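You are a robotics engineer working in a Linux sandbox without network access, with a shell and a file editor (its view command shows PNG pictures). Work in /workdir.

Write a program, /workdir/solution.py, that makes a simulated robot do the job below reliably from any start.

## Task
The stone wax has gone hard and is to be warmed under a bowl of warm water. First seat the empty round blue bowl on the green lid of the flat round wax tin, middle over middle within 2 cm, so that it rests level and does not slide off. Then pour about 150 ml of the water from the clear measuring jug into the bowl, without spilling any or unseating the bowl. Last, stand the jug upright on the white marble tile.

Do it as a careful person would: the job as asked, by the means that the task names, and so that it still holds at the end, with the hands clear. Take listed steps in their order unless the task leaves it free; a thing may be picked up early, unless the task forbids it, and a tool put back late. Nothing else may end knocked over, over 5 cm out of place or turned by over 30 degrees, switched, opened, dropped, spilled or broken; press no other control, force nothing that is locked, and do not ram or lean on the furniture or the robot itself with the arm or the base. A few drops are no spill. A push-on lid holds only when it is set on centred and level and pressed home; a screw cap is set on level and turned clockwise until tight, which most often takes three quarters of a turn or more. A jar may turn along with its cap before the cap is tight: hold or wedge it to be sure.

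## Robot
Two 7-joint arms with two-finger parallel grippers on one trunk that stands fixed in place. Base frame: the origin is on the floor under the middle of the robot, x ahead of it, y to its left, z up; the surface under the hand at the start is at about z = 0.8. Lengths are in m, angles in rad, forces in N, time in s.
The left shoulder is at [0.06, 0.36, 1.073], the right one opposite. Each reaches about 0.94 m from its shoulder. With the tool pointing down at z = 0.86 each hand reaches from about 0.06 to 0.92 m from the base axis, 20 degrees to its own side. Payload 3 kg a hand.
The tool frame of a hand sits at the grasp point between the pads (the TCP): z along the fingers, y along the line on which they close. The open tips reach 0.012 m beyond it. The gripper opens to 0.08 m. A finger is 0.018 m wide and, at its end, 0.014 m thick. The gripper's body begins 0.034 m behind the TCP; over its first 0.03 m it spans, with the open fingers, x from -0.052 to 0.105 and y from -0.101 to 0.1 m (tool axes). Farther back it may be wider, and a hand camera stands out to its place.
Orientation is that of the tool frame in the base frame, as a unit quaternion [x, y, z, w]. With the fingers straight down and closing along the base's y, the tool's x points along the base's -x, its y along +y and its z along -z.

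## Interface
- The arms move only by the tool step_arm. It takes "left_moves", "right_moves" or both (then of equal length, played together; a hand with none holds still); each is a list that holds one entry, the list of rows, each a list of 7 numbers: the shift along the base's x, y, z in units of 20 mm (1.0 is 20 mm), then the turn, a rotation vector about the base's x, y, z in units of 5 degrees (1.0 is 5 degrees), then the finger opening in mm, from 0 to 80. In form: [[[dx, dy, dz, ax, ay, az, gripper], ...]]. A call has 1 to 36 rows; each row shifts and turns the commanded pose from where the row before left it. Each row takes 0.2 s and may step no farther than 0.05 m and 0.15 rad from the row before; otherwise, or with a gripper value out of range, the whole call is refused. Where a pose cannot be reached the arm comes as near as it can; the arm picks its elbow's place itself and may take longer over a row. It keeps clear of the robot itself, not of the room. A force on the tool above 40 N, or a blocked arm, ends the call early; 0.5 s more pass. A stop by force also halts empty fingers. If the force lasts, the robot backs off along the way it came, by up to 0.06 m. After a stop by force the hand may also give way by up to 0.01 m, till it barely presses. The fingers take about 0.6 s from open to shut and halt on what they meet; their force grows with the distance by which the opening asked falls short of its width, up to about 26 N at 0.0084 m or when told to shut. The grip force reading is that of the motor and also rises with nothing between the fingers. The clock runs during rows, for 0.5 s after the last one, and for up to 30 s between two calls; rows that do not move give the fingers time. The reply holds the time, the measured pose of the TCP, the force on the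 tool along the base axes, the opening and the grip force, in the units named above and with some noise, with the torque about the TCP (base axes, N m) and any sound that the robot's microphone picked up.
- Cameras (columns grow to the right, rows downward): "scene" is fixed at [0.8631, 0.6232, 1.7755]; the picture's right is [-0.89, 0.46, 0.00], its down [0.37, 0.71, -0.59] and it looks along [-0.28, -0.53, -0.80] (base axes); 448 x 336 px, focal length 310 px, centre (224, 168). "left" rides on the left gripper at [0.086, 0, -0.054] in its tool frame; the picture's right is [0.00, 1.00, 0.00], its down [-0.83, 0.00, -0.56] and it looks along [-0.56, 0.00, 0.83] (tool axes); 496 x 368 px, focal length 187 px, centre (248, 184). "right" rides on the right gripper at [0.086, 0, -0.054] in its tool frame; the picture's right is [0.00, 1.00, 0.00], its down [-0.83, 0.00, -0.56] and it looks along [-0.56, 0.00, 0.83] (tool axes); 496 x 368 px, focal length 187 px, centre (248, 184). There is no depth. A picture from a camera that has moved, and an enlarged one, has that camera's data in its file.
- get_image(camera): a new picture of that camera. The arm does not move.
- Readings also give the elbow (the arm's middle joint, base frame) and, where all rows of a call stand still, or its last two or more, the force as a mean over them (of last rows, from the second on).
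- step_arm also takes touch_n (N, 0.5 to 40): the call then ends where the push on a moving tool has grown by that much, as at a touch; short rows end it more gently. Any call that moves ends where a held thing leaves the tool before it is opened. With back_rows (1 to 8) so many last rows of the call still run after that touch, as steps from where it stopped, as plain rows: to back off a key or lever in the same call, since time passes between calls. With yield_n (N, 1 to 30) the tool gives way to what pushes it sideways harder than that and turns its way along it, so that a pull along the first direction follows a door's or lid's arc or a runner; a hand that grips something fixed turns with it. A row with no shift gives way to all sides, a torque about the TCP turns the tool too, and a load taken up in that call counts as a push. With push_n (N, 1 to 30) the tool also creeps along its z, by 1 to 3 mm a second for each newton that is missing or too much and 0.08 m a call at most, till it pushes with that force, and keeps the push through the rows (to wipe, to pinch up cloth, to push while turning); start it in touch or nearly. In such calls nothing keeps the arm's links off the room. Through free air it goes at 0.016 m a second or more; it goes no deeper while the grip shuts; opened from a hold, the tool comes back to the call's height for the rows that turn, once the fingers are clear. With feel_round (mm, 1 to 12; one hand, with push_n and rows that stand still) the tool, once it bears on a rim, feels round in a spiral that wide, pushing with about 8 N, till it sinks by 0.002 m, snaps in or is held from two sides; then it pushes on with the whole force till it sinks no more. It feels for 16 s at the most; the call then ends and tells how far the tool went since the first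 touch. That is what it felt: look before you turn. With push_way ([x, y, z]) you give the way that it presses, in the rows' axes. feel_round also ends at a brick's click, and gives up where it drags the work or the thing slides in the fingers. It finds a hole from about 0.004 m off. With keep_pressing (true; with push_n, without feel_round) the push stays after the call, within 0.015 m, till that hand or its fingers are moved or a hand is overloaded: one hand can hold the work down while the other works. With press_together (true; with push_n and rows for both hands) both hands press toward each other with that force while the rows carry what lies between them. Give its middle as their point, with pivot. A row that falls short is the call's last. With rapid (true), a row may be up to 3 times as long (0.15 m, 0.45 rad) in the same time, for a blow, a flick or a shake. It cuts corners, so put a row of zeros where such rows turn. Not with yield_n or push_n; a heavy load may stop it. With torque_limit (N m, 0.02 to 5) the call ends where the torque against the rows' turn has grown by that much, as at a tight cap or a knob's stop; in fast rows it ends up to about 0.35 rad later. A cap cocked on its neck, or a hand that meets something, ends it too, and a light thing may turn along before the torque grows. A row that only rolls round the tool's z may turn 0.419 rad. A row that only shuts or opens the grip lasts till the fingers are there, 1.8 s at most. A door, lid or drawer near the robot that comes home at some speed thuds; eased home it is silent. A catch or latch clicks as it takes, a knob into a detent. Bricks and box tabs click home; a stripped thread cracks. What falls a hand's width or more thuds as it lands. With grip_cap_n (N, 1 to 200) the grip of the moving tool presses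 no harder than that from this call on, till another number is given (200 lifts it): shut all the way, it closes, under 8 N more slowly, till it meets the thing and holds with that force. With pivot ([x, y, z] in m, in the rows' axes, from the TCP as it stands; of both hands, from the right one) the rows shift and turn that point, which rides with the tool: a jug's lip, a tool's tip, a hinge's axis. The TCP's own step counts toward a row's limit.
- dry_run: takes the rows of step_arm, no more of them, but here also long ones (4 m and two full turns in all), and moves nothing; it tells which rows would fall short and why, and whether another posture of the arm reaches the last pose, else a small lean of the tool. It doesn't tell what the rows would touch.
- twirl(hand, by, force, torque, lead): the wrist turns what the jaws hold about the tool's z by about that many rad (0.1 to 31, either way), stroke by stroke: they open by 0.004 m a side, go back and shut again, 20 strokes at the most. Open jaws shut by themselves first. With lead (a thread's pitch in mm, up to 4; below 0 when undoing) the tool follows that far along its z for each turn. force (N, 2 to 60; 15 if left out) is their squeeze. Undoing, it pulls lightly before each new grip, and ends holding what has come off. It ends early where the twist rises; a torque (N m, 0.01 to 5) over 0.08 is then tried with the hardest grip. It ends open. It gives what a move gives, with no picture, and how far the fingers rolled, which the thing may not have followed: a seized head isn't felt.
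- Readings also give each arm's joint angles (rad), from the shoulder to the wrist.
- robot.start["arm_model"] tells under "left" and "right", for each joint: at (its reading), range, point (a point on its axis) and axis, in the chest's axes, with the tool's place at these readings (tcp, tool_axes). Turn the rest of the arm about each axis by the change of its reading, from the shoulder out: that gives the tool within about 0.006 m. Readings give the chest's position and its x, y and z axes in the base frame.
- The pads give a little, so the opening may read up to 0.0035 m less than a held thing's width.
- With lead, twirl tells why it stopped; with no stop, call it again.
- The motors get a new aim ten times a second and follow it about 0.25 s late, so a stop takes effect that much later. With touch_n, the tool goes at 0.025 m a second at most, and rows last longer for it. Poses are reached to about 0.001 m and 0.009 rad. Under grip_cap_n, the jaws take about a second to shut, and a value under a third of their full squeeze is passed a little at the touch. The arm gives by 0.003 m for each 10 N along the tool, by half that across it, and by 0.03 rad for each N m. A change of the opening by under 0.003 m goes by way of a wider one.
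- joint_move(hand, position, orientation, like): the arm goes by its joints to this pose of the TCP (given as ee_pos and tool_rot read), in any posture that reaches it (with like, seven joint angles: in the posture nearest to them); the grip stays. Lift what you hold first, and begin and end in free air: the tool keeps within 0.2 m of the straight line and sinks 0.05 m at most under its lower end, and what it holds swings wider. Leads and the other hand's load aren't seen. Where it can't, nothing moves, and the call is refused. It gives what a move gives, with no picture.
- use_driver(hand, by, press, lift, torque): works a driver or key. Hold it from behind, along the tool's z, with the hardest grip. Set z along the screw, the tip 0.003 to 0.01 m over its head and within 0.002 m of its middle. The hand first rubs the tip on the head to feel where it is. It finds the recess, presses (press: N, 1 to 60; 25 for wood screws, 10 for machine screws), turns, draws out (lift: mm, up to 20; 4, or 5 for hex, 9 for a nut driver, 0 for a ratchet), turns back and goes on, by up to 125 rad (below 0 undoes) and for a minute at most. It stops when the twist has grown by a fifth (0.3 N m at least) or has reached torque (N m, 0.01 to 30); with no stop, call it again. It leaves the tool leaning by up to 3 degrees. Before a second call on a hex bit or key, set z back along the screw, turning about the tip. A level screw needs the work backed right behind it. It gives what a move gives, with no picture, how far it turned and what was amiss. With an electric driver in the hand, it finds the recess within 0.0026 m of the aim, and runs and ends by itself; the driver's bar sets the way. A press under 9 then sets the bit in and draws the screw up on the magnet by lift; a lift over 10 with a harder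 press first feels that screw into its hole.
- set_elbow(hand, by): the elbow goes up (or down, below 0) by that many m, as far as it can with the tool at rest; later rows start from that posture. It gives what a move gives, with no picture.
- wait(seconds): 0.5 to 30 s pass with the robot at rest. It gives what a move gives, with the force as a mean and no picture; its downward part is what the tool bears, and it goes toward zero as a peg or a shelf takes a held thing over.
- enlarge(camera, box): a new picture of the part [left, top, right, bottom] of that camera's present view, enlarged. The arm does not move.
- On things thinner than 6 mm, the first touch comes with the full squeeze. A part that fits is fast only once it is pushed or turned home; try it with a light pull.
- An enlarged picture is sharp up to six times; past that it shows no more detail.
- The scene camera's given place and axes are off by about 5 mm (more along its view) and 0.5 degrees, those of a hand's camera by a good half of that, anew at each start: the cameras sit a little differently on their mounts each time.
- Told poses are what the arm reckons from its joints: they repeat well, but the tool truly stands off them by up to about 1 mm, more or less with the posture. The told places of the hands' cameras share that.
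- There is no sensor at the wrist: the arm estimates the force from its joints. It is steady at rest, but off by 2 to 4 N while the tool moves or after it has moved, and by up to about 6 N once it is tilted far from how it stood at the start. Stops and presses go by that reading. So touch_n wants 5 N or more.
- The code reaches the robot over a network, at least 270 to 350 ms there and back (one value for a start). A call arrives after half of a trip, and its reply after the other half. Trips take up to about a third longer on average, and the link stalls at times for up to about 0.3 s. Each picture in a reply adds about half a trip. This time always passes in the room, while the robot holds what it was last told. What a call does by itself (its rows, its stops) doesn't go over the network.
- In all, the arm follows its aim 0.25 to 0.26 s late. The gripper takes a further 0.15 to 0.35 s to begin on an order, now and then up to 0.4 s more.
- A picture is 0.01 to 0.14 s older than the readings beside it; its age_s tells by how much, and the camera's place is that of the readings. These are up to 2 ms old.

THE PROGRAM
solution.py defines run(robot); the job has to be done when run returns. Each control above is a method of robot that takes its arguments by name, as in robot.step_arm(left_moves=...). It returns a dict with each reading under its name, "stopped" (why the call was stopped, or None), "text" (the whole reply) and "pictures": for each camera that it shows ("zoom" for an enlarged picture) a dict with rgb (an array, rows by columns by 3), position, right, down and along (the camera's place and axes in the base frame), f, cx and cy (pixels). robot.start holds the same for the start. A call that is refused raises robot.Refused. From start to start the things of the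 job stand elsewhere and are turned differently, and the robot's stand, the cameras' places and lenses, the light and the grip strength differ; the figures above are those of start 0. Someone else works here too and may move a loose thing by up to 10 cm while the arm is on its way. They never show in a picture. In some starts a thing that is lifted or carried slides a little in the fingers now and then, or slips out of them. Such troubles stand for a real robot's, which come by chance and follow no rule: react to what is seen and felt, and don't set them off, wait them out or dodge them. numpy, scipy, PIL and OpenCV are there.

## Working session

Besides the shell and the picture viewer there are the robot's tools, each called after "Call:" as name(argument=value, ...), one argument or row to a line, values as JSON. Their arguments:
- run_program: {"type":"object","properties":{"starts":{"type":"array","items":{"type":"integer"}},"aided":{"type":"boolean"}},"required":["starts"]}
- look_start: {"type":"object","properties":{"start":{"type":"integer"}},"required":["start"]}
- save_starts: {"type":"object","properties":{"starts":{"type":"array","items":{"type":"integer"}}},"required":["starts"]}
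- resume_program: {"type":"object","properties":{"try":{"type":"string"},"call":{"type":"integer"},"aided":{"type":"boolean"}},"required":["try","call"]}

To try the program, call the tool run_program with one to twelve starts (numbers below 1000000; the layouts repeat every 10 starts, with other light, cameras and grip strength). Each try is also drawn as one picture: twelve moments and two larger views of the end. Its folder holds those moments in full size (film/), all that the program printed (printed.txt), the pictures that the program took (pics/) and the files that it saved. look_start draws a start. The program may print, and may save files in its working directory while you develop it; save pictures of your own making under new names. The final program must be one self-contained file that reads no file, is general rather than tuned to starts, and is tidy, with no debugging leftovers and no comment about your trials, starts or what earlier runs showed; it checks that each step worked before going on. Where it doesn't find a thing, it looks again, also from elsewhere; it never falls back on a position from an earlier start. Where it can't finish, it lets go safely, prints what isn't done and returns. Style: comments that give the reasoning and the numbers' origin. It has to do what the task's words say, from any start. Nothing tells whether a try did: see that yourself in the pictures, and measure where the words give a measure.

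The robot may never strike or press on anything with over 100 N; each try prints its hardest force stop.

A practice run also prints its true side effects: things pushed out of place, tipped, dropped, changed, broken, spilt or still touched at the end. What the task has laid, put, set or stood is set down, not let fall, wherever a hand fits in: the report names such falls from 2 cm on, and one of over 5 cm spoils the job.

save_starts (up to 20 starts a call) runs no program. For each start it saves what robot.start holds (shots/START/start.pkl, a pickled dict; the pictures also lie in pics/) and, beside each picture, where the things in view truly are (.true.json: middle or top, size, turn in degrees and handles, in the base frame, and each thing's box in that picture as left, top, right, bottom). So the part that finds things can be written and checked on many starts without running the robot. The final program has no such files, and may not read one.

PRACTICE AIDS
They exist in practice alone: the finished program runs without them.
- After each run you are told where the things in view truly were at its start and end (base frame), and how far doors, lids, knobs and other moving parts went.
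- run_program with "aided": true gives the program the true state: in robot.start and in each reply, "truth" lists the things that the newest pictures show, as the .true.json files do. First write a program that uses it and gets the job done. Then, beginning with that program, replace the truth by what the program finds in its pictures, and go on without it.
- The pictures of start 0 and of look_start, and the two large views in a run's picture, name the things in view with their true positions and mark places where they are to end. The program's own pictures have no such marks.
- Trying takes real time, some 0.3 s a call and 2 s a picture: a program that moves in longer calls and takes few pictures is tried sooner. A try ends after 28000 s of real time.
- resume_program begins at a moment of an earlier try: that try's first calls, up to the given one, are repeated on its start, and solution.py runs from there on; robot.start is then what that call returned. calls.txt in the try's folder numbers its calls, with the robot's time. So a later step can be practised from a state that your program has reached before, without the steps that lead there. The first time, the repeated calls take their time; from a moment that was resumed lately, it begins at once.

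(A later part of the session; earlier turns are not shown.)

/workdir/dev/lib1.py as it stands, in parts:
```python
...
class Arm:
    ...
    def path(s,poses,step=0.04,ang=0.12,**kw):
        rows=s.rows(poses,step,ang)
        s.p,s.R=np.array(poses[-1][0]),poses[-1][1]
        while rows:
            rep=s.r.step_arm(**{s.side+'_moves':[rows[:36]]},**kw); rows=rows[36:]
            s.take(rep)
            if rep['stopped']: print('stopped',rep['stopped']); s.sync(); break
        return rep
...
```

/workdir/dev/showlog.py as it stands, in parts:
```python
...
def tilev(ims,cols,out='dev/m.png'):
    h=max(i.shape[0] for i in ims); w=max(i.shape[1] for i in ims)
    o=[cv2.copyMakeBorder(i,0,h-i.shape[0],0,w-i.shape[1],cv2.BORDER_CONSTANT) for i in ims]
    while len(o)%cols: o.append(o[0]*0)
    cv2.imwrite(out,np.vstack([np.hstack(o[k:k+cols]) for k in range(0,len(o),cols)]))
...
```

```bash
cd /workdir; cat solution.py; cat dev/rect.py dev/mont.py dev/showlog.py dev/vol.py
```

```text
import numpy as np, pickle, cv2
from scipy.spatial.transform import Rotation as Rot
np.set_printoptions(precision=4,suppress=True)
D=np.radians; UP=np.array([0,0,1.]); DOWN=np.diag([-1.,1.,-1.]); EYE=np.array([.086,0,-.054])
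def heading(a): return np.array([np.cos(a),np.sin(a),0.])
def bearing(v): return np.arctan2(v[1],v[0])
def rot(v): return Rot.from_rotvec(v).as_matrix()
def axes(pose): return rot([pose[4],pose[5],0])@rot(UP*pose[3])@DOWN
def make_pose(p,R,near):
    w=np.cross(-UP,R[:,2]); s=np.linalg.norm(w); lean=w/max(s,1e-9)*np.arctan2(s,-R[2,2])
    yaw=bearing((rot(-lean)@R@DOWN)[:,0])
    return np.r_[p,near+(yaw-near+np.pi)%(2*np.pi)-np.pi,lean[:2]]
LOG=[]
import builtins
def print(*a):
    if "changed by as much" not in str(a): builtins.print(*a,file=open("out.txt","a"))
class Hand:
    def __init__(s,robot,side):
        s.robot=robot; s.side=side; s.sign=1 if side=='left' else -1; s.shoulder=np.array([.06,.36*s.sign,1.073])
        s.reply=robot.start; s.opening=80; s.pose=np.zeros(6); s.pose=s.measured()
    def measured(s): return make_pose(s.reply[s.side+'_ee_pos'],Rot.from_quat(s.reply[s.side+'_tool_rot']).as_matrix(),s.pose[3])
    def rows(s,way,step,turn):
        rows=[]; a=s.pose
        for b in way:
            n=int(max(1,np.ceil(np.linalg.norm((b-a)[:3])/step),np.ceil((abs(b[3]-a[3])+np.linalg.norm((b-a)[4:]))/turn)))
            ps=np.linspace(a,b,n+1)
            for p,q in zip(ps,ps[1:]):
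                rows.append([*map(float,np.r_[(q-p)[:3]/.02,np.degrees(Rot.from_matrix(axes(q)@axes(p).T).as_rotvec())/5]),s.opening])
            a=b
        return rows
    def can(s,way):
        t=s.robot.dry_run(**{s.side+'_moves':[s.rows(way,.5,1.)]})['text']
        if 'every row' not in t: print('dry',t)
        return 'every row is in reach' in t
    def move(s,*way,step=.045,turn=.14,**kw):
        rows=s.rows(way,step,turn); s.pose=np.array(way[-1])
        for k in range(0,len(rows),36):
            s.reply=s.robot.step_arm(**{s.side+'_moves':[rows[k:k+36]]},**kw)
            if s.reply['stopped']:
                print('stopped',s.reply['stopped'][:150]); s.pose=s.measured(); return False
        return True
    def jaws(s,g):
        s.opening=g; s.reply=s.robot.step_arm(**{s.side+'_moves':[[[0,0,0,0,0,0,g]]*2]}); return s.reply[s.side+'_width']
    def yaws(s,yaw,p,margin=.35):
        az=bearing(p-s.shoulder); lo,hi=(-3.648,2.077) if s.side=='left' else (-2.077,3.648)
        return sorted([y for y in yaw+2*np.pi*np.arange(-2,3) if lo+margin<y-az<hi-margin],key=lambda y:abs(y-s.pose[3]))
    def view(s,target,az,elev,dist,lean=0.):
        eye=target+dist*(-heading(az)*np.cos(elev)+UP*np.sin(elev))
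        pose=np.r_[0,0,0,az,(np.cross(heading(az),UP)*lean)[:2]]
        pose[:3]=eye-axes(pose)@EYE; return pose
def truth(rep): return {x['name']:x for x in rep['truth']}
KNOWN={}; LAST={}
def snap(robot,cam,tag,tgt=None,half=.1):
    r=robot.get_image(camera=cam); c=r['pictures'][cam]; T=truth(r); KNOWN.update(T)
    r={**LAST['L'].reply,**{k:v for k,v in LAST['A'].reply.items() if k.startswith('right')}}
    e=dict(tag=tag,cam=cam,pic=c,truth=dict(KNOWN),rep={k:v for k,v in r.items() if k not in('pictures','truth','text')})
    if tgt is not None:
        d=tgt-c['position']; z=d@c['along']; u=c['cx']+c['f']*(d@c['right'])/z; v=c['cy']+c['f']*(d@c['down'])/z; h=half*c['f']/z
        box=[int(max(0,u-h*1.35)),int(max(0,v-h)),int(min(c['rgb'].shape[1],u+h*1.35)),int(min(c['rgb'].shape[0],v+h))]
        e['zoom']=robot.enlarge(camera=cam,box=box)['pictures']['zoom']
    LOG.append(e); pickle.dump(LOG,open('log.pkl','wb'))
    print(tag,' | '.join(f"{n.split()[-1]} {KNOWN[n]['centre']} {KNOWN[n]['yaw']:.0f} t{KNOWN[n]['tilt']}" for n in ('water bowl','wax tin lid','measuring jug','marble floor tile') if n in KNOWN),r['left_width'],r['right_width'])
def at(n,z): return np.r_[KNOWN[n]['centre'][:2],z]
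def up(pose,h): return pose+np.r_[0,0,h,0,0,0]

def rel(A,tag):
    T=truth(A.reply).get('measuring jug'); m=A.measured()
    if T is None: print(tag,'none'); return
    print(tag,A.reply['clock'],m[:4].round(3),'rel',(axes(m).T@(np.array(T['centre'])-m[:3])*1000).round(0),'tilt',T['tilt'],'w',A.reply['right_width'],A.reply['right_gripper_force'],A.reply['right_ft_force'][2])
def run(robot):
    L=Hand(robot,'left'); A=Hand(robot,'right'); KNOWN.update(truth(robot.start))
    def see(H):
        r=robot.get_image(camera=H.side); KNOWN.update(truth(r))
    def relp(H,n):
        KNOWN.update(truth(H.reply)); T=KNOWN[n]; m=H.measured()
        return axes(m).T@(np.array(T['centre'])-m[:3])*1000,T['tilt'],T['foot_top_z'][0]
    def trial(H,n,grip,goal,total):
        done=0
        for attempt in range(3):
            g=grip(); H.opening=30
            H.move(up(g,.12),step=.025,turn=.1); see(H); g=grip(); H.move(up(g,.07),g,step=.015); H.jaws(0); see(H)
            r0=relp(H,n)[0]; t0=H.reply['clock']; dist=0; print(n,'grip',H.reply[H.side+'_gripper_force'],r0.round(0))
            a=up(g,.045); d=goal-a[:3]; d[2]=0; d=d/np.linalg.norm(d)*.04
            way=[up(g,.02),a]+[a+np.r_[d*k,0,0,0] for k in [1,2,3,4,3,2,1,0]*4]
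            lost=False
            for w in way:
                dist+=np.linalg.norm((w-H.pose)[:3]); c=H.reply['clock']; H.move(w,step=.01); r,tilt,foot=relp(H,n)
                if np.linalg.norm(r-r0)>1.8 or H.reply['stopped']: print('  t %.1f dt %.1f d %.2f'%(H.reply['clock']-t0,H.reply['clock']-c,dist),(r-r0).round(0),'tilt',tilt,'foot',foot,'w',H.reply[H.side+'_width'])
                r0=r
                if H.reply[H.side+'_width']<.001: lost=True; break
                if dist+done>total: break
            done+=min(dist,total/2)
            if not lost: H.move(up(H.pose,-.06),step=.004,touch_n=6)
            H.jaws(30); H.move(up(H.pose,.12),step=.02); see(H)
            if not lost or KNOWN[n]['tilt']>10: return
    def bg():
        b=at('water bowl',.8); yaw=bearing(b-L.shoulder)+np.pi/2; e=heading(yaw+np.pi/2)
        return np.r_[b+e*.0865+UP*(.081-.027),yaw,(np.cross(UP,e)*D(14))[:2]]
    def jg():
        j=at('measuring jug',.8); h=D(KNOWN['measuring jug']['yaw']); ax=j-.0125*heading(h); h+=D(28)
        _,yaw=min((abs(y),y) for s in (1,-1) for y in A.yaws(h-s*np.pi/2,ax))
        return np.r_[ax+heading(h)*.055+UP*.114,yaw,0,0]
    b=at('water bowl',.8); trial(L,'water bowl',bg,np.array([.66,.5 if b[1]<.35 else .2,0]),.6)
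    L.move(np.array([.5,.36,1.15,0,0,0]),step=.025)
    j=at('measuring jug',.8); trial(A,'measuring jug',jg,np.array([.62,-.6 if j[1]>-.36 else -.2,0]),1.2)
import pickle,numpy as np,cv2
def proj(c,P):
    d=np.asarray(P)-c['position']; z=d@c['along']
    return np.stack([c['cx']+c['f']*(d@c['right'])/z,c['cy']+c['f']*(d@c['down'])/z],-1)
def rect(c,o,ex,ey,xr,yr,s=4000,grid=0.01,gain=True):
    xs=np.arange(xr[0],xr[1],1/s); ys=np.arange(yr[1],yr[0],-1/s)
    P=np.array(o)+xs[None,:,None]*np.array(ex)+ys[:,None,None]*np.array(ey)
    uv=(proj(c,P)-0.5).astype(np.float32)
    im=cv2.remap(c['rgb'][:,:,::-1].copy(),uv[...,0],uv[...,1],cv2.INTER_CUBIC)
    if gain:
        lo,hi=np.percentile(im[im>0],[2,97]); im=np.clip((im-lo)/(hi-lo)*255,0,255).astype(np.uint8)
    if grid:
        for x in np.arange(np.ceil(xr[0]/grid),xr[1]/grid):
            for y in np.arange(np.ceil(yr[0]/grid),yr[1]/grid):
                cv2.circle(im,(int((x*grid-xr[0])*s),int((yr[1]-y*grid)*s)),2 if x%5==0 and y%5==0 else 1,(0,255,255) if x%5==0 or y%5==0 else (0,0,255),-1)
    return im
if __name__=='__main__':
    S=pickle.load(open('runs/003_start9/shots.pkl','rb'))
    a=np.radians(95); e=np.array([np.cos(a),np.sin(a),0]); n=np.array([-e[1],e[0],0])
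    j=[0.611,-0.17,0.8]
    A=rect(S[3],j,e,[0,0,1],(-0.085,0.105),(-0.01,0.16))
    B=rect(S[4],j,e,[0,0,1],(-0.085,0.105),(-0.01,0.16))
    C=rect(S[2],[0.611,-0.17,0.945],e,n,(-0.085,0.105),(-0.07,0.07))
    D=rect(S[8],[0.79,0.457,0.8],[0,1,0],[0,0,1],(-0.1,0.09),(-0.03,0.11))
    cv2.imwrite('dev/m.png',np.vstack([np.hstack([A,B]),np.hstack([C[:560,:760],D[:560,:760]])[:,:A.shape[1]*2]]))
import sys,cv2,numpy as np
out=sys.argv[1]; cols=int(sys.argv[2]); ims=[cv2.imread(f) for f in sys.argv[3:]]
h=max(i.shape[0] for i in ims); w=max(i.shape[1] for i in ims)
o=[]
for f,i in zip(sys.argv[3:],ims):
    i=cv2.copyMakeBorder(i,0,h-i.shape[0],0,w-i.shape[1],cv2.BORDER_CONSTANT); cv2.putText(i,'/'.join(f.split('/')[-3::2]),(3,14),0,0.45,(0,255,255),1); o.append(i)
while len(o)%cols: o.append(o[0]*0)
cv2.imwrite(out,np.vstack([np.hstack(o[k:k+cols]) for k in range(0,len(o),cols)]))
import sys,pickle,cv2,numpy as np
def tilev(ims,cols,out='dev/m.png'):
    h=max(i.shape[0] for i in ims); w=max(i.shape[1] for i in ims)
    o=[cv2.copyMakeBorder(i,0,h-i.shape[0],0,w-i.shape[1],cv2.BORDER_CONSTANT) for i in ims]
    while len(o)%cols: o.append(o[0]*0)
    cv2.imwrite(out,np.vstack([np.hstack(o[k:k+cols]) for k in range(0,len(o),cols)]))
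if __name__=='__main__':
    L=pickle.load(open(sys.argv[1]+'/log.pkl','rb')); ims=[]
    for e in L:
        if len(sys.argv)>2 and e['tag'] not in sys.argv[2:]: continue
        im=e.get('zoom',e['pic'])['rgb'][:,:,::-1].copy(); cv2.putText(im,e['tag'],(3,14),0,.5,(0,255,255),1); ims.append(im)
    tilev(ims,4)
import numpy as np
def held(th,lip,r0=0.0485,r1=0.0575,z0=0.003,H=0.145):
    z=np.linspace(z0,H,400); r=r0+(r1-r0)*z/H
    x=np.clip((lip+(z-H)/np.tan(th))/r,-1,1)
    return np.trapezoid(r*r*(np.arccos(x)-x*np.sqrt(1-x*x)),z)*1e6
for d in range(56,86,2): print(d,[round(held(np.radians(d),l)) for l in (0.0575,0.065,0.072)])
```

```bash
cd /workdir; ls runs/013_start32; for s in 32 35 49 51 43; do echo == $s; cat runs/013_start$s/out.txt | head -20; done; head -30 runs/013_start32/calls.txt | cut -c1-220
```

```text
calls.txt
film
film.png
out.txt
pics
printed.txt
solution.py
== 32
water bowl grip 22.9 [ 77. -63.   2.]
  t 1.9 dt 1.9 d 0.02 [32. -9. 51.] tilt 0 foot 0.8 w 0.0
water bowl grip 31.1 [  4. -78.  34.]
  t 1.8 dt 1.8 d 0.02 [0. 0. 2.] tilt 2 foot 0.813 w 0.0027
measuring jug grip 31.2 [ 6. 42. 42.]
  t 1.9 dt 1.9 d 0.02 [-0. -2.  2.] tilt 5 foot 0.809 w 0.0042
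== 35
water bowl grip 17.9 [  70. -128.   46.]
  t 1.9 dt 1.9 d 0.02 [-0.  4. 19.] tilt 0 foot 0.8 w 0.0
water bowl grip 23.1 [ -5. -78.  34.]
measuring jug grip 23.1 [ 6. 42. 42.]
  t 2.0 dt 2.0 d 0.02 [-0. -2.  3.] tilt 4 foot 0.811 w 0.0043
  t 23.8 dt 1.7 d 0.53 [0. 0. 2.] tilt 4 foot 0.834 w 0.004
  t 39.1 dt 1.6 d 0.89 [0. 1. 2.] tilt 4 foot 0.832 w 0.0032
== 49
water bowl grip 15.1 [-57. -16.   7.]
  t 2.0 dt 2.0 d 0.02 [-3.  1. 31.] tilt 0 foot 0.8 w 0.0
water bowl grip 21.9 [  5. -77.  35.]
measuring jug grip 22.0 [ -5. -42.  42.]
  t 2.0 dt 2.0 d 0.02 [-0.  3.  3.] tilt 4 foot 0.809 w 0.0044
== 51
water bowl grip 29.2 [ -79. -132.   47.]
  t 1.9 dt 1.9 d 0.02 [ 0.  4. 19.] tilt 0 foot 0.8 w 0.0
water bowl grip 37.9 [  9. -77.  35.]
measuring jug grip 38.3 [ 6. 41. 44.]
  t 1.9 dt 1.9 d 0.02 [-0. -2.  2.] tilt 5 foot 0.808 w 0.0042
== 43
water bowl grip 21.5 [ -9. -78.  34.]
  t 2.1 dt 2.1 d 0.02 [-1.  1.  2.] tilt 2 foot 0.813 w 0.0027
  t 5.5 dt 1.8 d 0.09 [-1.  2. 34.] tilt 3 foot 0.804 w 0.0027
measuring jug grip 21.2 [ -6. -43.  42.]
  t 2.0 dt 2.0 d 0.02 [-1.  3.  3.] tilt 5 foot 0.808 w 0.0045
1 4.5 s step_arm
2 4.8 s get_image
3 7.5 s step_arm
4 9.3 s step_arm
5 9.7 s get_image
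6 11.2 s step_arm
7 12.8 s step_arm
8 14.8 s step_arm
9 15.1 s get_image
10 16.9 s step_arm
11 17.2 s get_image
12 19.9 s step_arm
13 21.6 s step_arm
14 21.9 s get_image
15 23.4 s step_arm
16 24.8 s step_arm
17 26.6 s step_arm
18 28.2 s step_arm
19 29.8 s step_arm
20 31.7 s step_arm
21 33.5 s step_arm
22 35.1 s step_arm
23 36.8 s step_arm
24 38.5 s step_arm
25 40.3 s step_arm
26 42.0 s step_arm
27 43.6 s step_arm
28 45.4 s step_arm
29 47.2 s step_arm
30 48.8 s step_arm
```

View /workdir/start0/pics/000_scene.png

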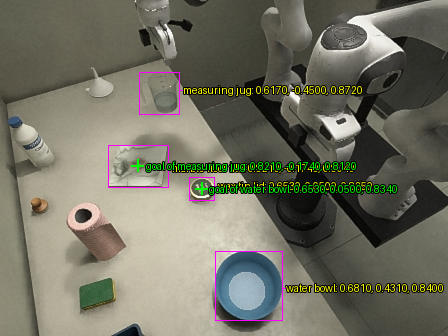

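```bash
cd /workdir; ls runs/013_start32/pics | head; python3 dev/mont.py dev/m.png 4 $(for s in 32 35 49 51; do ls runs/013_start$s/pics/*left.png | head -2; done); cat runs/013_start32/printed.txt | head -30
```

```text
000_left.json
000_left.png
000_right.json
000_right.png
000_scene.json
000_scene.png
002_left.json
002_left.png
006_left.json
006_left.png
```

View /workdir/dev/m.png

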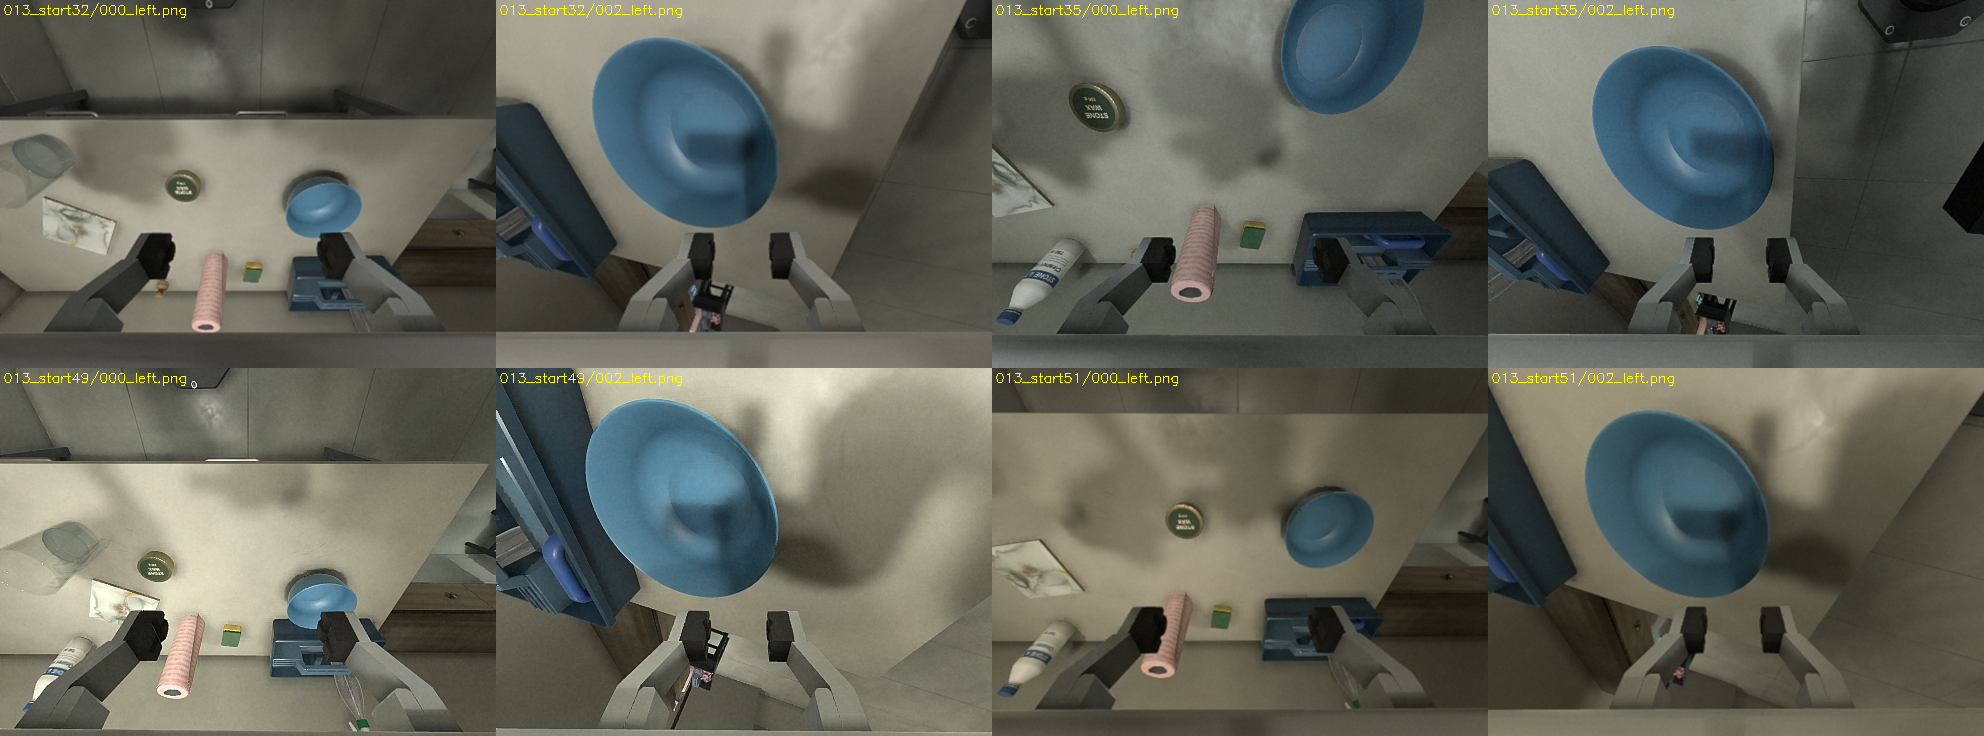

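```bash
cd /workdir; python3 dev/mont.py dev/m.png 4 $(for s in 32 35 49 51; do ls runs/013_start$s/pics/*left.png | sed -n 3,4p; done); ls runs/013_start32/pics/*.png | tr '\n' ' '
```

```text
runs/013_start32/pics/000_left.png runs/013_start32/pics/000_right.png runs/013_start32/pics/000_scene.png runs/013_start32/pics/002_left.png runs/013_start32/pics/006_left.png runs/013_start32/pics/011_left.png runs/013_start32/pics/013_left.png runs/013_start32/pics/017_left.png runs/013_start32/pics/043_left.png runs/013_start32/pics/047_right.png runs/013_start32/pics/051_right.png runs/013_start32/pics/096_right.png 
```

View /workdir/dev/m.png

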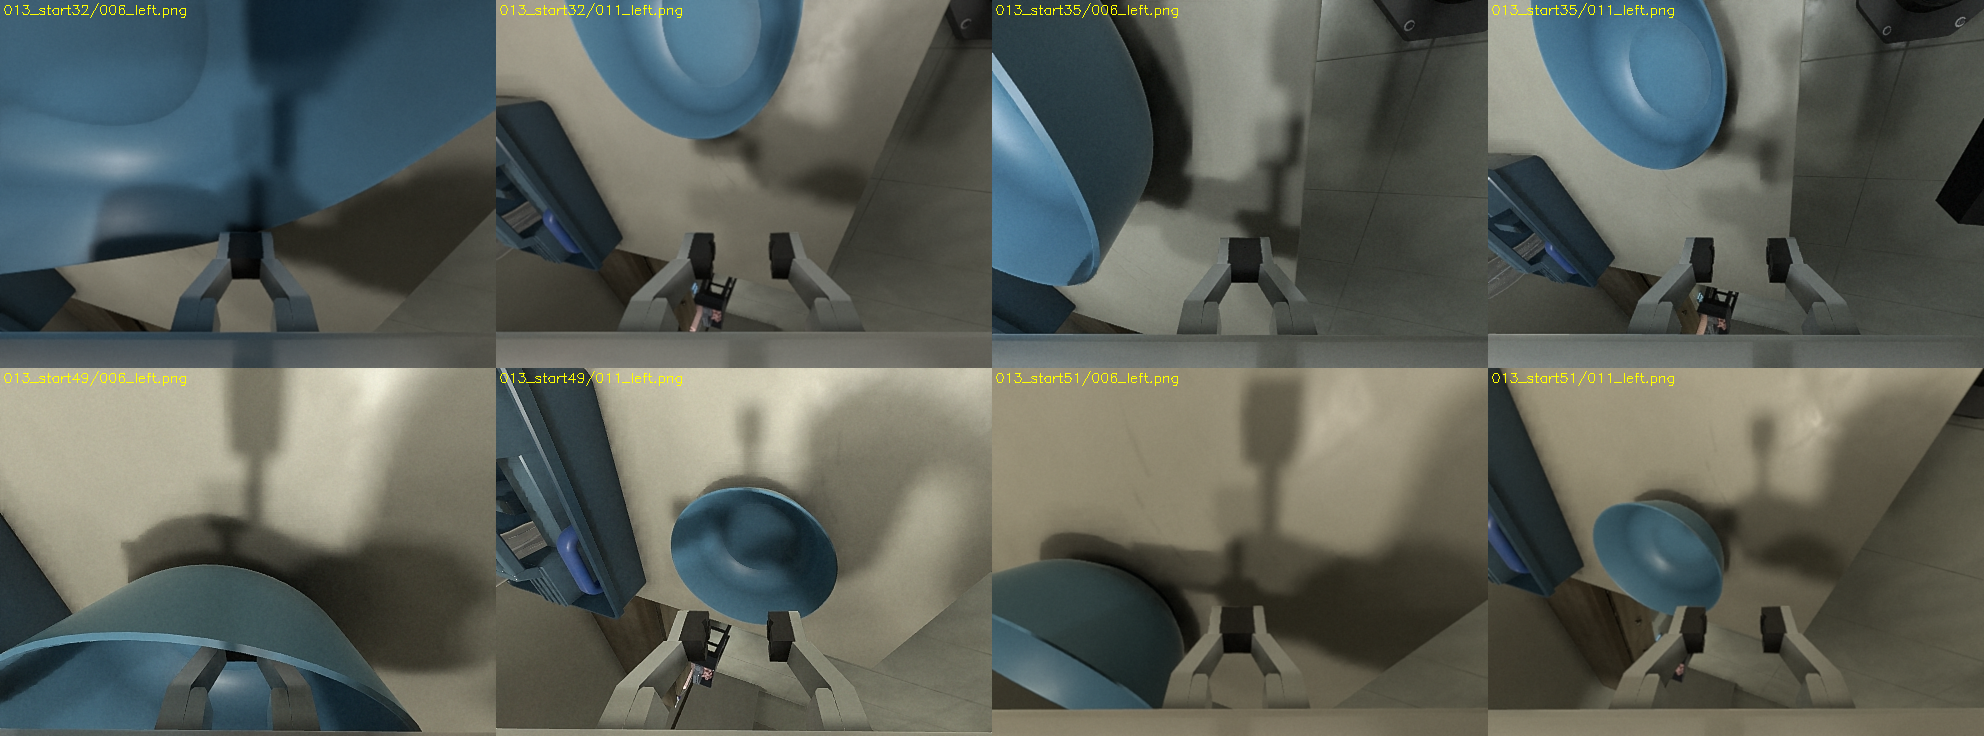

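```bash
cd /workdir; for s in 30 32 35 49 43; do echo == $s; cut -c1-200 runs/009_start$s/out.txt runs/009_start$s/printed.txt 2>/dev/null | head -12; done
```

```text
== 30
surveyL bowl [0.681, 0.431, 0.84] 85 t0 | lid [0.653, 0.05, 0.825] -90 t0 | jug [0.617, -0.45, 0.872] -19 t0 | tile [0.821, -0.174, 0.804] 153 t0 0.0801 0.0801
surveyR bowl [0.681, 0.431, 0.84] 85 t0 | lid [0.653, 0.05, 0.825] -90 t0 | jug [0.617, -0.45, 0.872] -19 t0 | tile [0.821, -0.174, 0.804] 153 t0 0.0801 0.0801
jugtop bowl [0.681, 0.431, 0.84] 85 t0 | lid [0.653, 0.05, 0.825] -90 t0 | jug [0.617, -0.45, 0.872] -19 t0 | tile [0.821, -0.174, 0.804] 153 t0 0.0801 0.0801
bowlpre bowl [0.681, 0.431, 0.84] 85 t0 | lid [0.653, 0.05, 0.825] -90 t0 | jug [0.617, -0.45, 0.872] -19 t0 | tile [0.821, -0.174, 0.804] 153 t0 0.0801 0.0801
w 0.0044
bowllift bowl [0.679, 0.435, 0.883] 88 t3 | lid [0.653, 0.05, 0.825] -90 t0 | jug [0.617, -0.45, 0.872] -19 t0 | tile [0.821, -0.174, 0.804] 153 t0 0.0044 0.0801
tin bowl [0.678, 0.435, 0.883] 88 t3 | lid [0.653, 0.05, 0.825] -90 t0 | jug [0.617, -0.45, 0.872] -19 t0 | tile [0.821, -0.174, 0.804] 153 t0 0.0044 0.0801
stopped stopped in row 9 (left hand): the held thing left the tool; the commanded pose is now the measured one
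tinnear bowl [0.67, 0.296, 0.84] 76 t0 | lid [0.653, 0.05, 0.825] -90 t0 | jug [0.617, -0.45, 0.872] -19 t0 | tile [0.821, -0.174, 0.804] 153 t0 0.0 0.0801
tinunder bowl [0.67, 0.296, 0.84] 76 t0 | lid [0.653, 0.05, 0.825] -90 t0 | jug [0.617, -0.45, 0.872] -19 t0 | tile [0.821, -0.174, 0.804] 153 t0 0.0 0.0801
bowlheld bowl [0.67, 0.296, 0.84] 76 t0 | lid [0.653, 0.05, 0.825] -90 t0 | jug [0.617, -0.45, 0.872] -19 t0 | tile [0.821, -0.174, 0.804] 153 t0 0.0 0.0801
bowllost bowl [0.67, 0.296, 0.84] 76 t0 | lid [0.653, 0.05, 0.825] -90 t0 | jug [0.617, -0.45, 0.872] -19 t0 | tile [0.821, -0.174, 0.804] 153 t0 0.0798 0.0801
== 32
surveyL bowl [0.751, 0.366, 0.84] 124 t0 | lid [0.707, 0.0, 0.825] -90 t0 | jug [0.616, -0.327, 0.872] -81 t0 | tile [0.89, -0.389, 0.804] -31 t0 0.0801 0.0801
surveyR bowl [0.751, 0.366, 0.84] 124 t0 | lid [0.707, 0.0, 0.825] -90 t0 | jug [0.616, -0.327, 0.872] -81 t0 | tile [0.89, -0.389, 0.804] -31 t0 0.0801 0.0801
jugtop bowl [0.751, 0.366, 0.84] 124 t0 | lid [0.707, 0.0, 0.825] -90 t0 | jug [0.616, -0.327, 0.872] -81 t0 | tile [0.89, -0.389, 0.804] -31 t0 0.0801 0.0801
bowlpre bowl [0.751, 0.366, 0.84] 124 t0 | lid [0.707, 0.0, 0.825] -90 t0 | jug [0.616, -0.327, 0.872] -81 t0 | tile [0.89, -0.389, 0.804] -31 t0 0.0801 0.0801
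w 0.0039
bowllift bowl [0.748, 0.359, 0.887] 120 t2 | lid [0.707, 0.0, 0.825] -90 t0 | jug [0.616, -0.327, 0.872] -81 t0 | tile [0.89, -0.389, 0.804] -31 t0 0.0036 0.0801
tin bowl [0.748, 0.359, 0.887] 120 t2 | lid [0.707, 0.0, 0.825] -90 t0 | jug [0.616, -0.327, 0.872] -81 t0 | tile [0.89, -0.389, 0.804] -31 t0 0.0036 0.0801
stopped stopped in row 9 (left hand): the held thing left the tool; the commanded pose is now the measured one
tinnear bowl [0.736, 0.224, 0.84] 100 t0 | lid [0.707, 0.0, 0.825] -90 t0 | jug [0.616, -0.327, 0.872] -81 t0 | tile [0.89, -0.389, 0.804] -31 t0 0.0 0.0801
tinunder bowl [0.736, 0.224, 0.84] 100 t0 | lid [0.707, 0.0, 0.825] -90 t0 | jug [0.616, -0.327, 0.872] -81 t0 | tile [0.89, -0.389, 0.804] -31 t0 0.0 0.0801
bowlheld bowl [0.736, 0.224, 0.84] 100 t0 | lid [0.707, 0.0, 0.825] -90 t0 | jug [0.616, -0.327, 0.872] -81 t0 | tile [0.89, -0.389, 0.804] -31 t0 0.0 0.0801
bowllost bowl [0.736, 0.224, 0.84] 100 t0 | lid [0.707, 0.0, 0.825] -90 t0 | jug [0.616, -0.327, 0.872] -81 t0 | tile [0.89, -0.389, 0.804] -31 t0 0.0801 0.0801
== 35
surveyL bowl [0.551, 0.305, 0.84] 170 t0 | lid [0.65, -0.131, 0.825] -90 t0 | jug [0.512, -0.534, 0.872] -152 t0 | tile [0.845, -0.502, 0.804] -77 t0 0.0799 0.0799
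surveyR bowl [0.551, 0.305, 0.84] 170 t0 | lid [0.65, -0.131, 0.825] -90 t0 | jug [0.512, -0.534, 0.872] -152 t0 | tile [0.845, -0.502, 0.804] -77 t0 0.0799 0.0799
jugtop bowl [0.551, 0.305, 0.84] 170 t0 | lid [0.65, -0.131, 0.825] -90 t0 | jug [0.512, -0.534, 0.872] -152 t0 | tile [0.845, -0.502, 0.804] -77 t0 0.0799 0.0799
bowlpre bowl [0.551, 0.305, 0.84] 170 t0 | lid [0.65, -0.131, 0.825] -90 t0 | jug [0.512, -0.534, 0.872] -152 t0 | tile [0.845, -0.502, 0.804] -77 t0 0.0799 0.0799
w 0.0043
bowllift bowl [0.546, 0.301, 0.887] 168 t2 | lid [0.65, -0.131, 0.825] -90 t0 | jug [0.512, -0.534, 0.872] -152 t0 | tile [0.845, -0.502, 0.804] -77 t0 0.0043 0.0799
tin bowl [0.547, 0.301, 0.887] 168 t2 | lid [0.65, -0.131, 0.825] -90 t0 | jug [0.512, -0.534, 0.872] -152 t0 | tile [0.845, -0.502, 0.804] -77 t0 0.0043 0.0799
tinnear bowl [0.62, -0.026, 0.888] 134 t2 | lid [0.65, -0.131, 0.825] -90 t0 | jug [0.512, -0.534, 0.872] -152 t0 | tile [0.845, -0.502, 0.804] -77 t0 0.0043 0.0799
tinunder bowl [0.644, -0.132, 0.888] 134 t2 | lid [0.65, -0.131, 0.825] -90 t0 | jug [0.512, -0.534, 0.872] -152 t0 | tile [0.845, -0.502, 0.804] -77 t0 0.0043 0.0799
bowlheld bowl [0.644, -0.133, 0.888] 134 t2 | lid [0.65, -0.131, 0.825] -90 t0 | jug [0.512, -0.534, 0.872] -152 t0 | tile [0.845, -0.502, 0.804] -77 t0 0.0043 0.0799
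stopped stopped in row 9 (left hand): the force on the tool changed by as much as was asked; the commanded pose now lies on the row's line, as far along as th
bowlafter bowl [0.644, -0.132, 0.872] 135 t0 | lid [0.65, -0.131, 0.825] -90 t0 | jug [0.512, -0.534, 0.872] -152 t0 | tile [0.845, -0.502, 0.804] -77 t0 0.0403 0.0799
== 49
surveyL bowl [0.79, 0.457, 0.84] 165 t0 | lid [0.695, 0.0, 0.825] -90 t0 | jug [0.611, -0.17, 0.872] 95 t0 | tile [0.887, -0.172, 0.804] 152 t0 0.08 0.08
surveyR bowl [0.79, 0.457, 0.84] 165 t0 | lid [0.695, 0.0, 0.825] -90 t0 | jug [0.611, -0.17, 0.872] 95 t0 | tile [0.887, -0.172, 0.804] 152 t0 0.08 0.08
jugtop bowl [0.79, 0.457, 0.84] 165 t0 | lid [0.695, 0.0, 0.825] -90 t0 | jug [0.611, -0.17, 0.872] 95 t0 | tile [0.887, -0.172, 0.804] 152 t0 0.08 0.08
bowlpre bowl [0.79, 0.457, 0.84] 165 t0 | lid [0.695, 0.0, 0.825] -90 t0 | jug [0.611, -0.17, 0.872] 95 t0 | tile [0.887, -0.172, 0.804] 152 t0 0.08 0.08
w 0.0036
bowllift bowl [0.786, 0.466, 0.887] 172 t2 | lid [0.695, 0.0, 0.825] -90 t0 | jug [0.611, -0.17, 0.872] 95 t0 | tile [0.887, -0.172, 0.804] 152 t0 0.0035 0.08
tin bowl [0.785, 0.467, 0.887] 172 t2 | lid [0.695, 0.0, 0.825] -90 t0 | jug [0.611, -0.17, 0.872] 95 t0 | tile [0.887, -0.172, 0.804] 152 t0 0.0035 0.08
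tinnear bowl [0.719, 0.119, 0.888] 138 t3 | lid [0.695, 0.0, 0.825] -90 t0 | jug [0.611, -0.17, 0.872] 95 t0 | tile [0.887, -0.172, 0.804] 152 t0 0.0028 0.08
tinunder bowl [0.696, 0.011, 0.888] 137 t2 | lid [0.695, 0.0, 0.825] -90 t0 | jug [0.611, -0.17, 0.872] 95 t0 | tile [0.887, -0.172, 0.804] 152 t0 0.0028 0.08
bowlheld bowl [0.696, 0.012, 0.888] 137 t2 | lid [0.695, 0.0, 0.825] -90 t0 | jug [0.611, -0.17, 0.872] 95 t0 | tile [0.887, -0.172, 0.804] 152 t0 0.0028 0.08
stopped stopped in row 8 (left hand): the force on the tool changed by as much as was asked; the commanded pose now lies on the row's line, as far along as th
bowlafter bowl [0.696, 0.011, 0.872] 138 t0 | lid [0.695, 0.0, 0.825] -90 t0 | jug [0.611, -0.17, 0.872] 95 t0 | tile [0.887, -0.172, 0.804] 152 t0 0.0398 0.08
== 43
surveyL bowl [0.828, 0.35, 0.84] -124 t0 | lid [0.7, -0.048, 0.825] -90 t0 | jug [0.565, -0.452, 0.872] -28 t0 | tile [0.928, -0.322, 0.804] 163 t0 0.08 0.08
surveyR bowl [0.828, 0.35, 0.84] -124 t0 | lid [0.7, -0.048, 0.825] -90 t0 | jug [0.565, -0.452, 0.872] -28 t0 | tile [0.928, -0.322, 0.804] 163 t0 0.08 0.08
jugtop bowl [0.828, 0.35, 0.84] -124 t0 | lid [0.7, -0.048, 0.825] -90 t0 | jug [0.565, -0.452, 0.872] -28 t0 | tile [0.928, -0.322, 0.804] 163 t0 0.08 0.08
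bowlpre bowl [0.828, 0.35, 0.84] -124 t0 | lid [0.7, -0.048, 0.825] -90 t0 | jug [0.565, -0.452, 0.872] -28 t0 | tile [0.928, -0.322, 0.804] 163 t0 0.08 0.08
w 0.0027
bowllift bowl [0.824, 0.361, 0.887] -116 t2 | lid [0.7, -0.048, 0.825] -90 t0 | jug [0.565, -0.452, 0.872] -28 t0 | tile [0.928, -0.322, 0.804] 163 t0 0.0027 0.08
tin bowl [0.824, 0.361, 0.887] -116 t2 | lid [0.7, -0.048, 0.825] -90 t0 | jug [0.565, -0.452, 0.872] -28 t0 | tile [0.928, -0.322, 0.804] 163 t0 0.0027 0.08
tinnear bowl [0.736, 0.068, 0.889] -148 t2 | lid [0.7, -0.048, 0.825] -90 t0 | jug [0.565, -0.452, 0.872] -28 t0 | tile [0.928, -0.322, 0.804] 163 t0 0.0027 0.08
tinunder bowl [0.703, -0.037, 0.889] -148 t2 | lid [0.7, -0.048, 0.825] -90 t0 | jug [0.565, -0.452, 0.872] -28 t0 | tile [0.928, -0.322, 0.804] 163 t0 0.0027 0.08
bowlheld bowl [0.703, -0.037, 0.889] -148 t2 | lid [0.7, -0.048, 0.825] -90 t0 | jug [0.565, -0.452, 0.872] -28 t0 | tile [0.928, -0.322, 0.804] 163 t0 0.0027 0.08
stopped stopped in row 9 (left hand): the force on the tool changed by as much as was asked; the commanded pose now lies on the row's line, as far along as th
bowlafter bowl [0.703, -0.037, 0.872] -148 t0 | lid [0.7, -0.048, 0.825] -90 t0 | jug [0.565, -0.452, 0.872] -28 t0 | tile [0.928, -0.322, 0.804] 163 t0 0.0398 0.08
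```

```bash
cd /workdir; ls runs/006_start0/pics/*.png | xargs -n1 basename | tr '\n' ' '; P=runs/006_start0/pics; python3 dev/mont.py dev/m.png 4 $P/038_right.png $P/088_right.png $P/090_left.png $P/091_zoom.png $(ls $P/*zoom.png | sed -n '3p;6p;9p;12p'); cat runs/006_start0/solution.py | tail -42
```

```text
036_right.png 038_right.png 043_left.png 047_left.png 048_zoom.png 052_left.png 053_zoom.png 057_left.png 058_zoom.png 062_left.png 063_zoom.png 067_left.png 068_zoom.png 072_left.png 073_zoom.png 077_left.png 078_zoom.png 081_left.png 083_zoom.png 084_right.png 085_scene.png 088_right.png 090_left.png 091_zoom.png     z=np.array(z,float); z/=np.linalg.norm(z); y=np.array(y,float); y-=z*(y@z); y/=np.linalg.norm(y)
    return np.c_[np.cross(y,z),y,z]
def cam_pose(eye,target,up):
    a=np.array(target,float)-eye; a/=np.linalg.norm(a)
    u=np.array(up,float); u-=a*(u@a); u/=np.linalg.norm(u)
    C=np.c_[np.cross(-u,a),-u,a]
    Ct=np.c_[[0,1,0],[-.8285,0,-.56],[-.56,0,.8285]]
    R=Rot.from_matrix(C@Ct.T).as_matrix()
    return np.array(eye)-R@np.array([.086,0,-.054]),R
def truth(rep):
    t=rep['truth']
    return {x['name']:x for x in (t['things'] if isinstance(t,dict) else t)}
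def show(robot,cam,names):
    r=robot.get_image(camera=cam); T=truth(r)
    for n in names: print('   ',{k:v for k,v in T.get(n,{}).items() if k not in('size','box')})
    return r
def zoom(robot,c,side,tgt,half):
    d=tgt-c['position']; z=d@c['along']; u=c['cx']+c['f']*(d@c['right'])/z; v=c['cy']+c['f']*(d@c['down'])/z; h=half*c['f']/z
    box=[int(max(0,u-h*1.35)),int(max(0,v-h)),int(min(c['rgb'].shape[1],u+h*1.35)),int(min(c['rgb'].shape[0],v+h))]
    return robot.enlarge(camera=side,box=box)['pictures']['zoom']
def run(robot):
    A=Arm(robot,'right'); L=Arm(robot,'left'); A.grip=0; L.grip=80
    b=np.array([0.656,0.054,0.912]); t=np.array([0.82,-0.174,0.809]); D=np.radians
    TCP=np.array([-0.0755,0,0.119]); LIP=np.array([0.072,0,0.145])
    def jugR(a,th):
        u=unit(a); return rot(np.cross(Z,u)*th)@np.c_[u,np.cross(Z,u),Z]
    h=unit(np.radians(-19)); G=jugR(np.radians(161),0).T@tool(-Z,h)
    def pose(lip,a,th):
        J=jugR(a,th); return lip+J@(TCP-LIP),J@G
    a=D(-100); u=unit(a)
    L.go(*cam_pose(np.array([0.40,0.2,1.1]),b-Z*0.0,-Z)); L.say('L')
    robot.get_image(camera='right')
    A.path([(A.p+Z*0.13,A.R),pose(np.array([0.6,-0.3,1.1]),a,0),pose(b+Z*0.17+u*0.0,a,D(30)),pose(b-u*0.04+Z*0.09,a,D(45))],step=0.02,ang=0.06); A.say('stage')
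    show(robot,'left',['measuring jug'])
    for th in (50,53,56,58,60,62,64,66):
        A.path([pose(b-u*0.035+Z*(0.012+0.06*np.tan(D(93-th))-0.012),a,D(th))],step=0.005,ang=0.02); A.say(th)
        A.take(robot.wait(seconds=2)); print(A.rep['text'].split('chest axes')[1][40:])
        r=show(robot,'left',['measuring jug','water bowl']); zoom(robot,r['pictures']['left'],'left',b,0.12)
    robot.get_image(camera='right'); robot.get_image(camera='scene')
    A.path([pose(b-u*0.04+Z*0.09,a,D(45)),pose(b+Z*0.17+u*0.0,a,D(30)),pose(np.array([0.6,-0.3,1.1]),a,0)],step=0.02,ang=0.06); A.say('stage')
    show(robot,'right',['measuring jug','water bowl'])
    L.go(*cam_pose(b+[-0.05,0.05,0.2],b-Z*0.05,[-1,0,0]));r=show(robot,'left',['water bowl']); zoom(robot,r['pictures']['left'],'left',b,0.11)
```

View /workdir/dev/m.png

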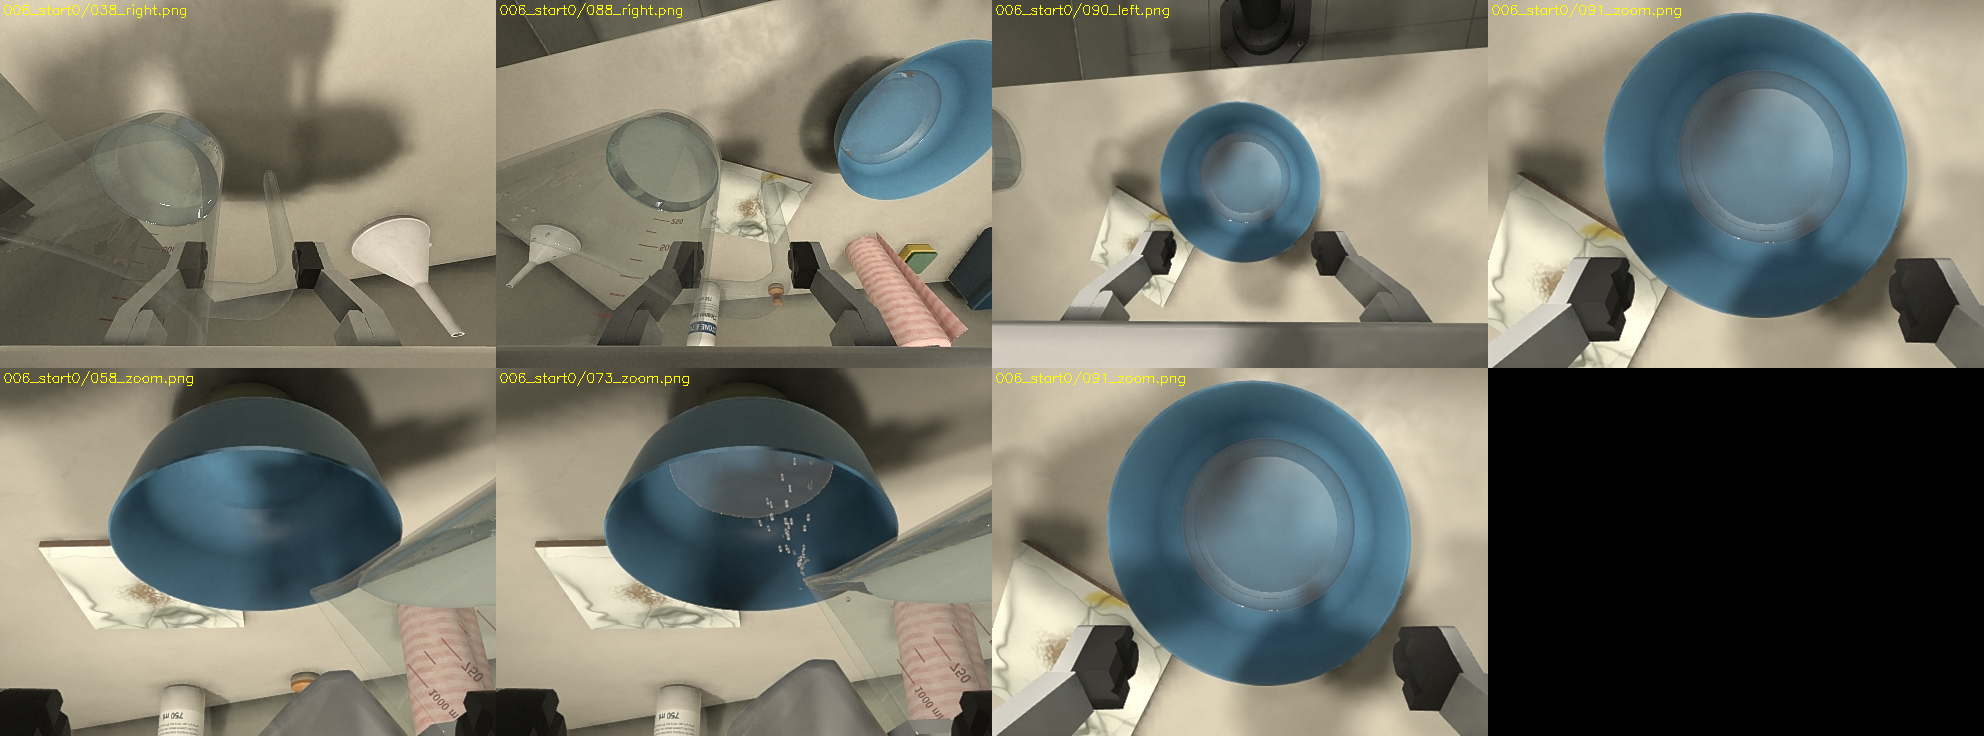

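```bash
cd /workdir; cat > dev/tags.py <<'E'
import sys,pickle,glob,cv2,numpy as np
sys.path.insert(0,'dev')
from showlog import tilev
tag=sys.argv[1]; key=sys.argv[2]; ims=[]
for d in sorted(glob.glob(sys.argv[3] if len(sys.argv)>3 else 'runs/009_*')):
    for e in pickle.load(open(d+'/log.pkl','rb')):
        if e['tag']==tag:
            im=e.get(key,e['pic'])['rgb'][:,:,::-1].copy(); cv2.putText(im,d[-2:],(3,14),0,.5,(0,255,255),1); ims.append(im); break
tilev(ims,4)
E
python3 dev/tags.py jugtop zoom
```

```text
(no output)
```

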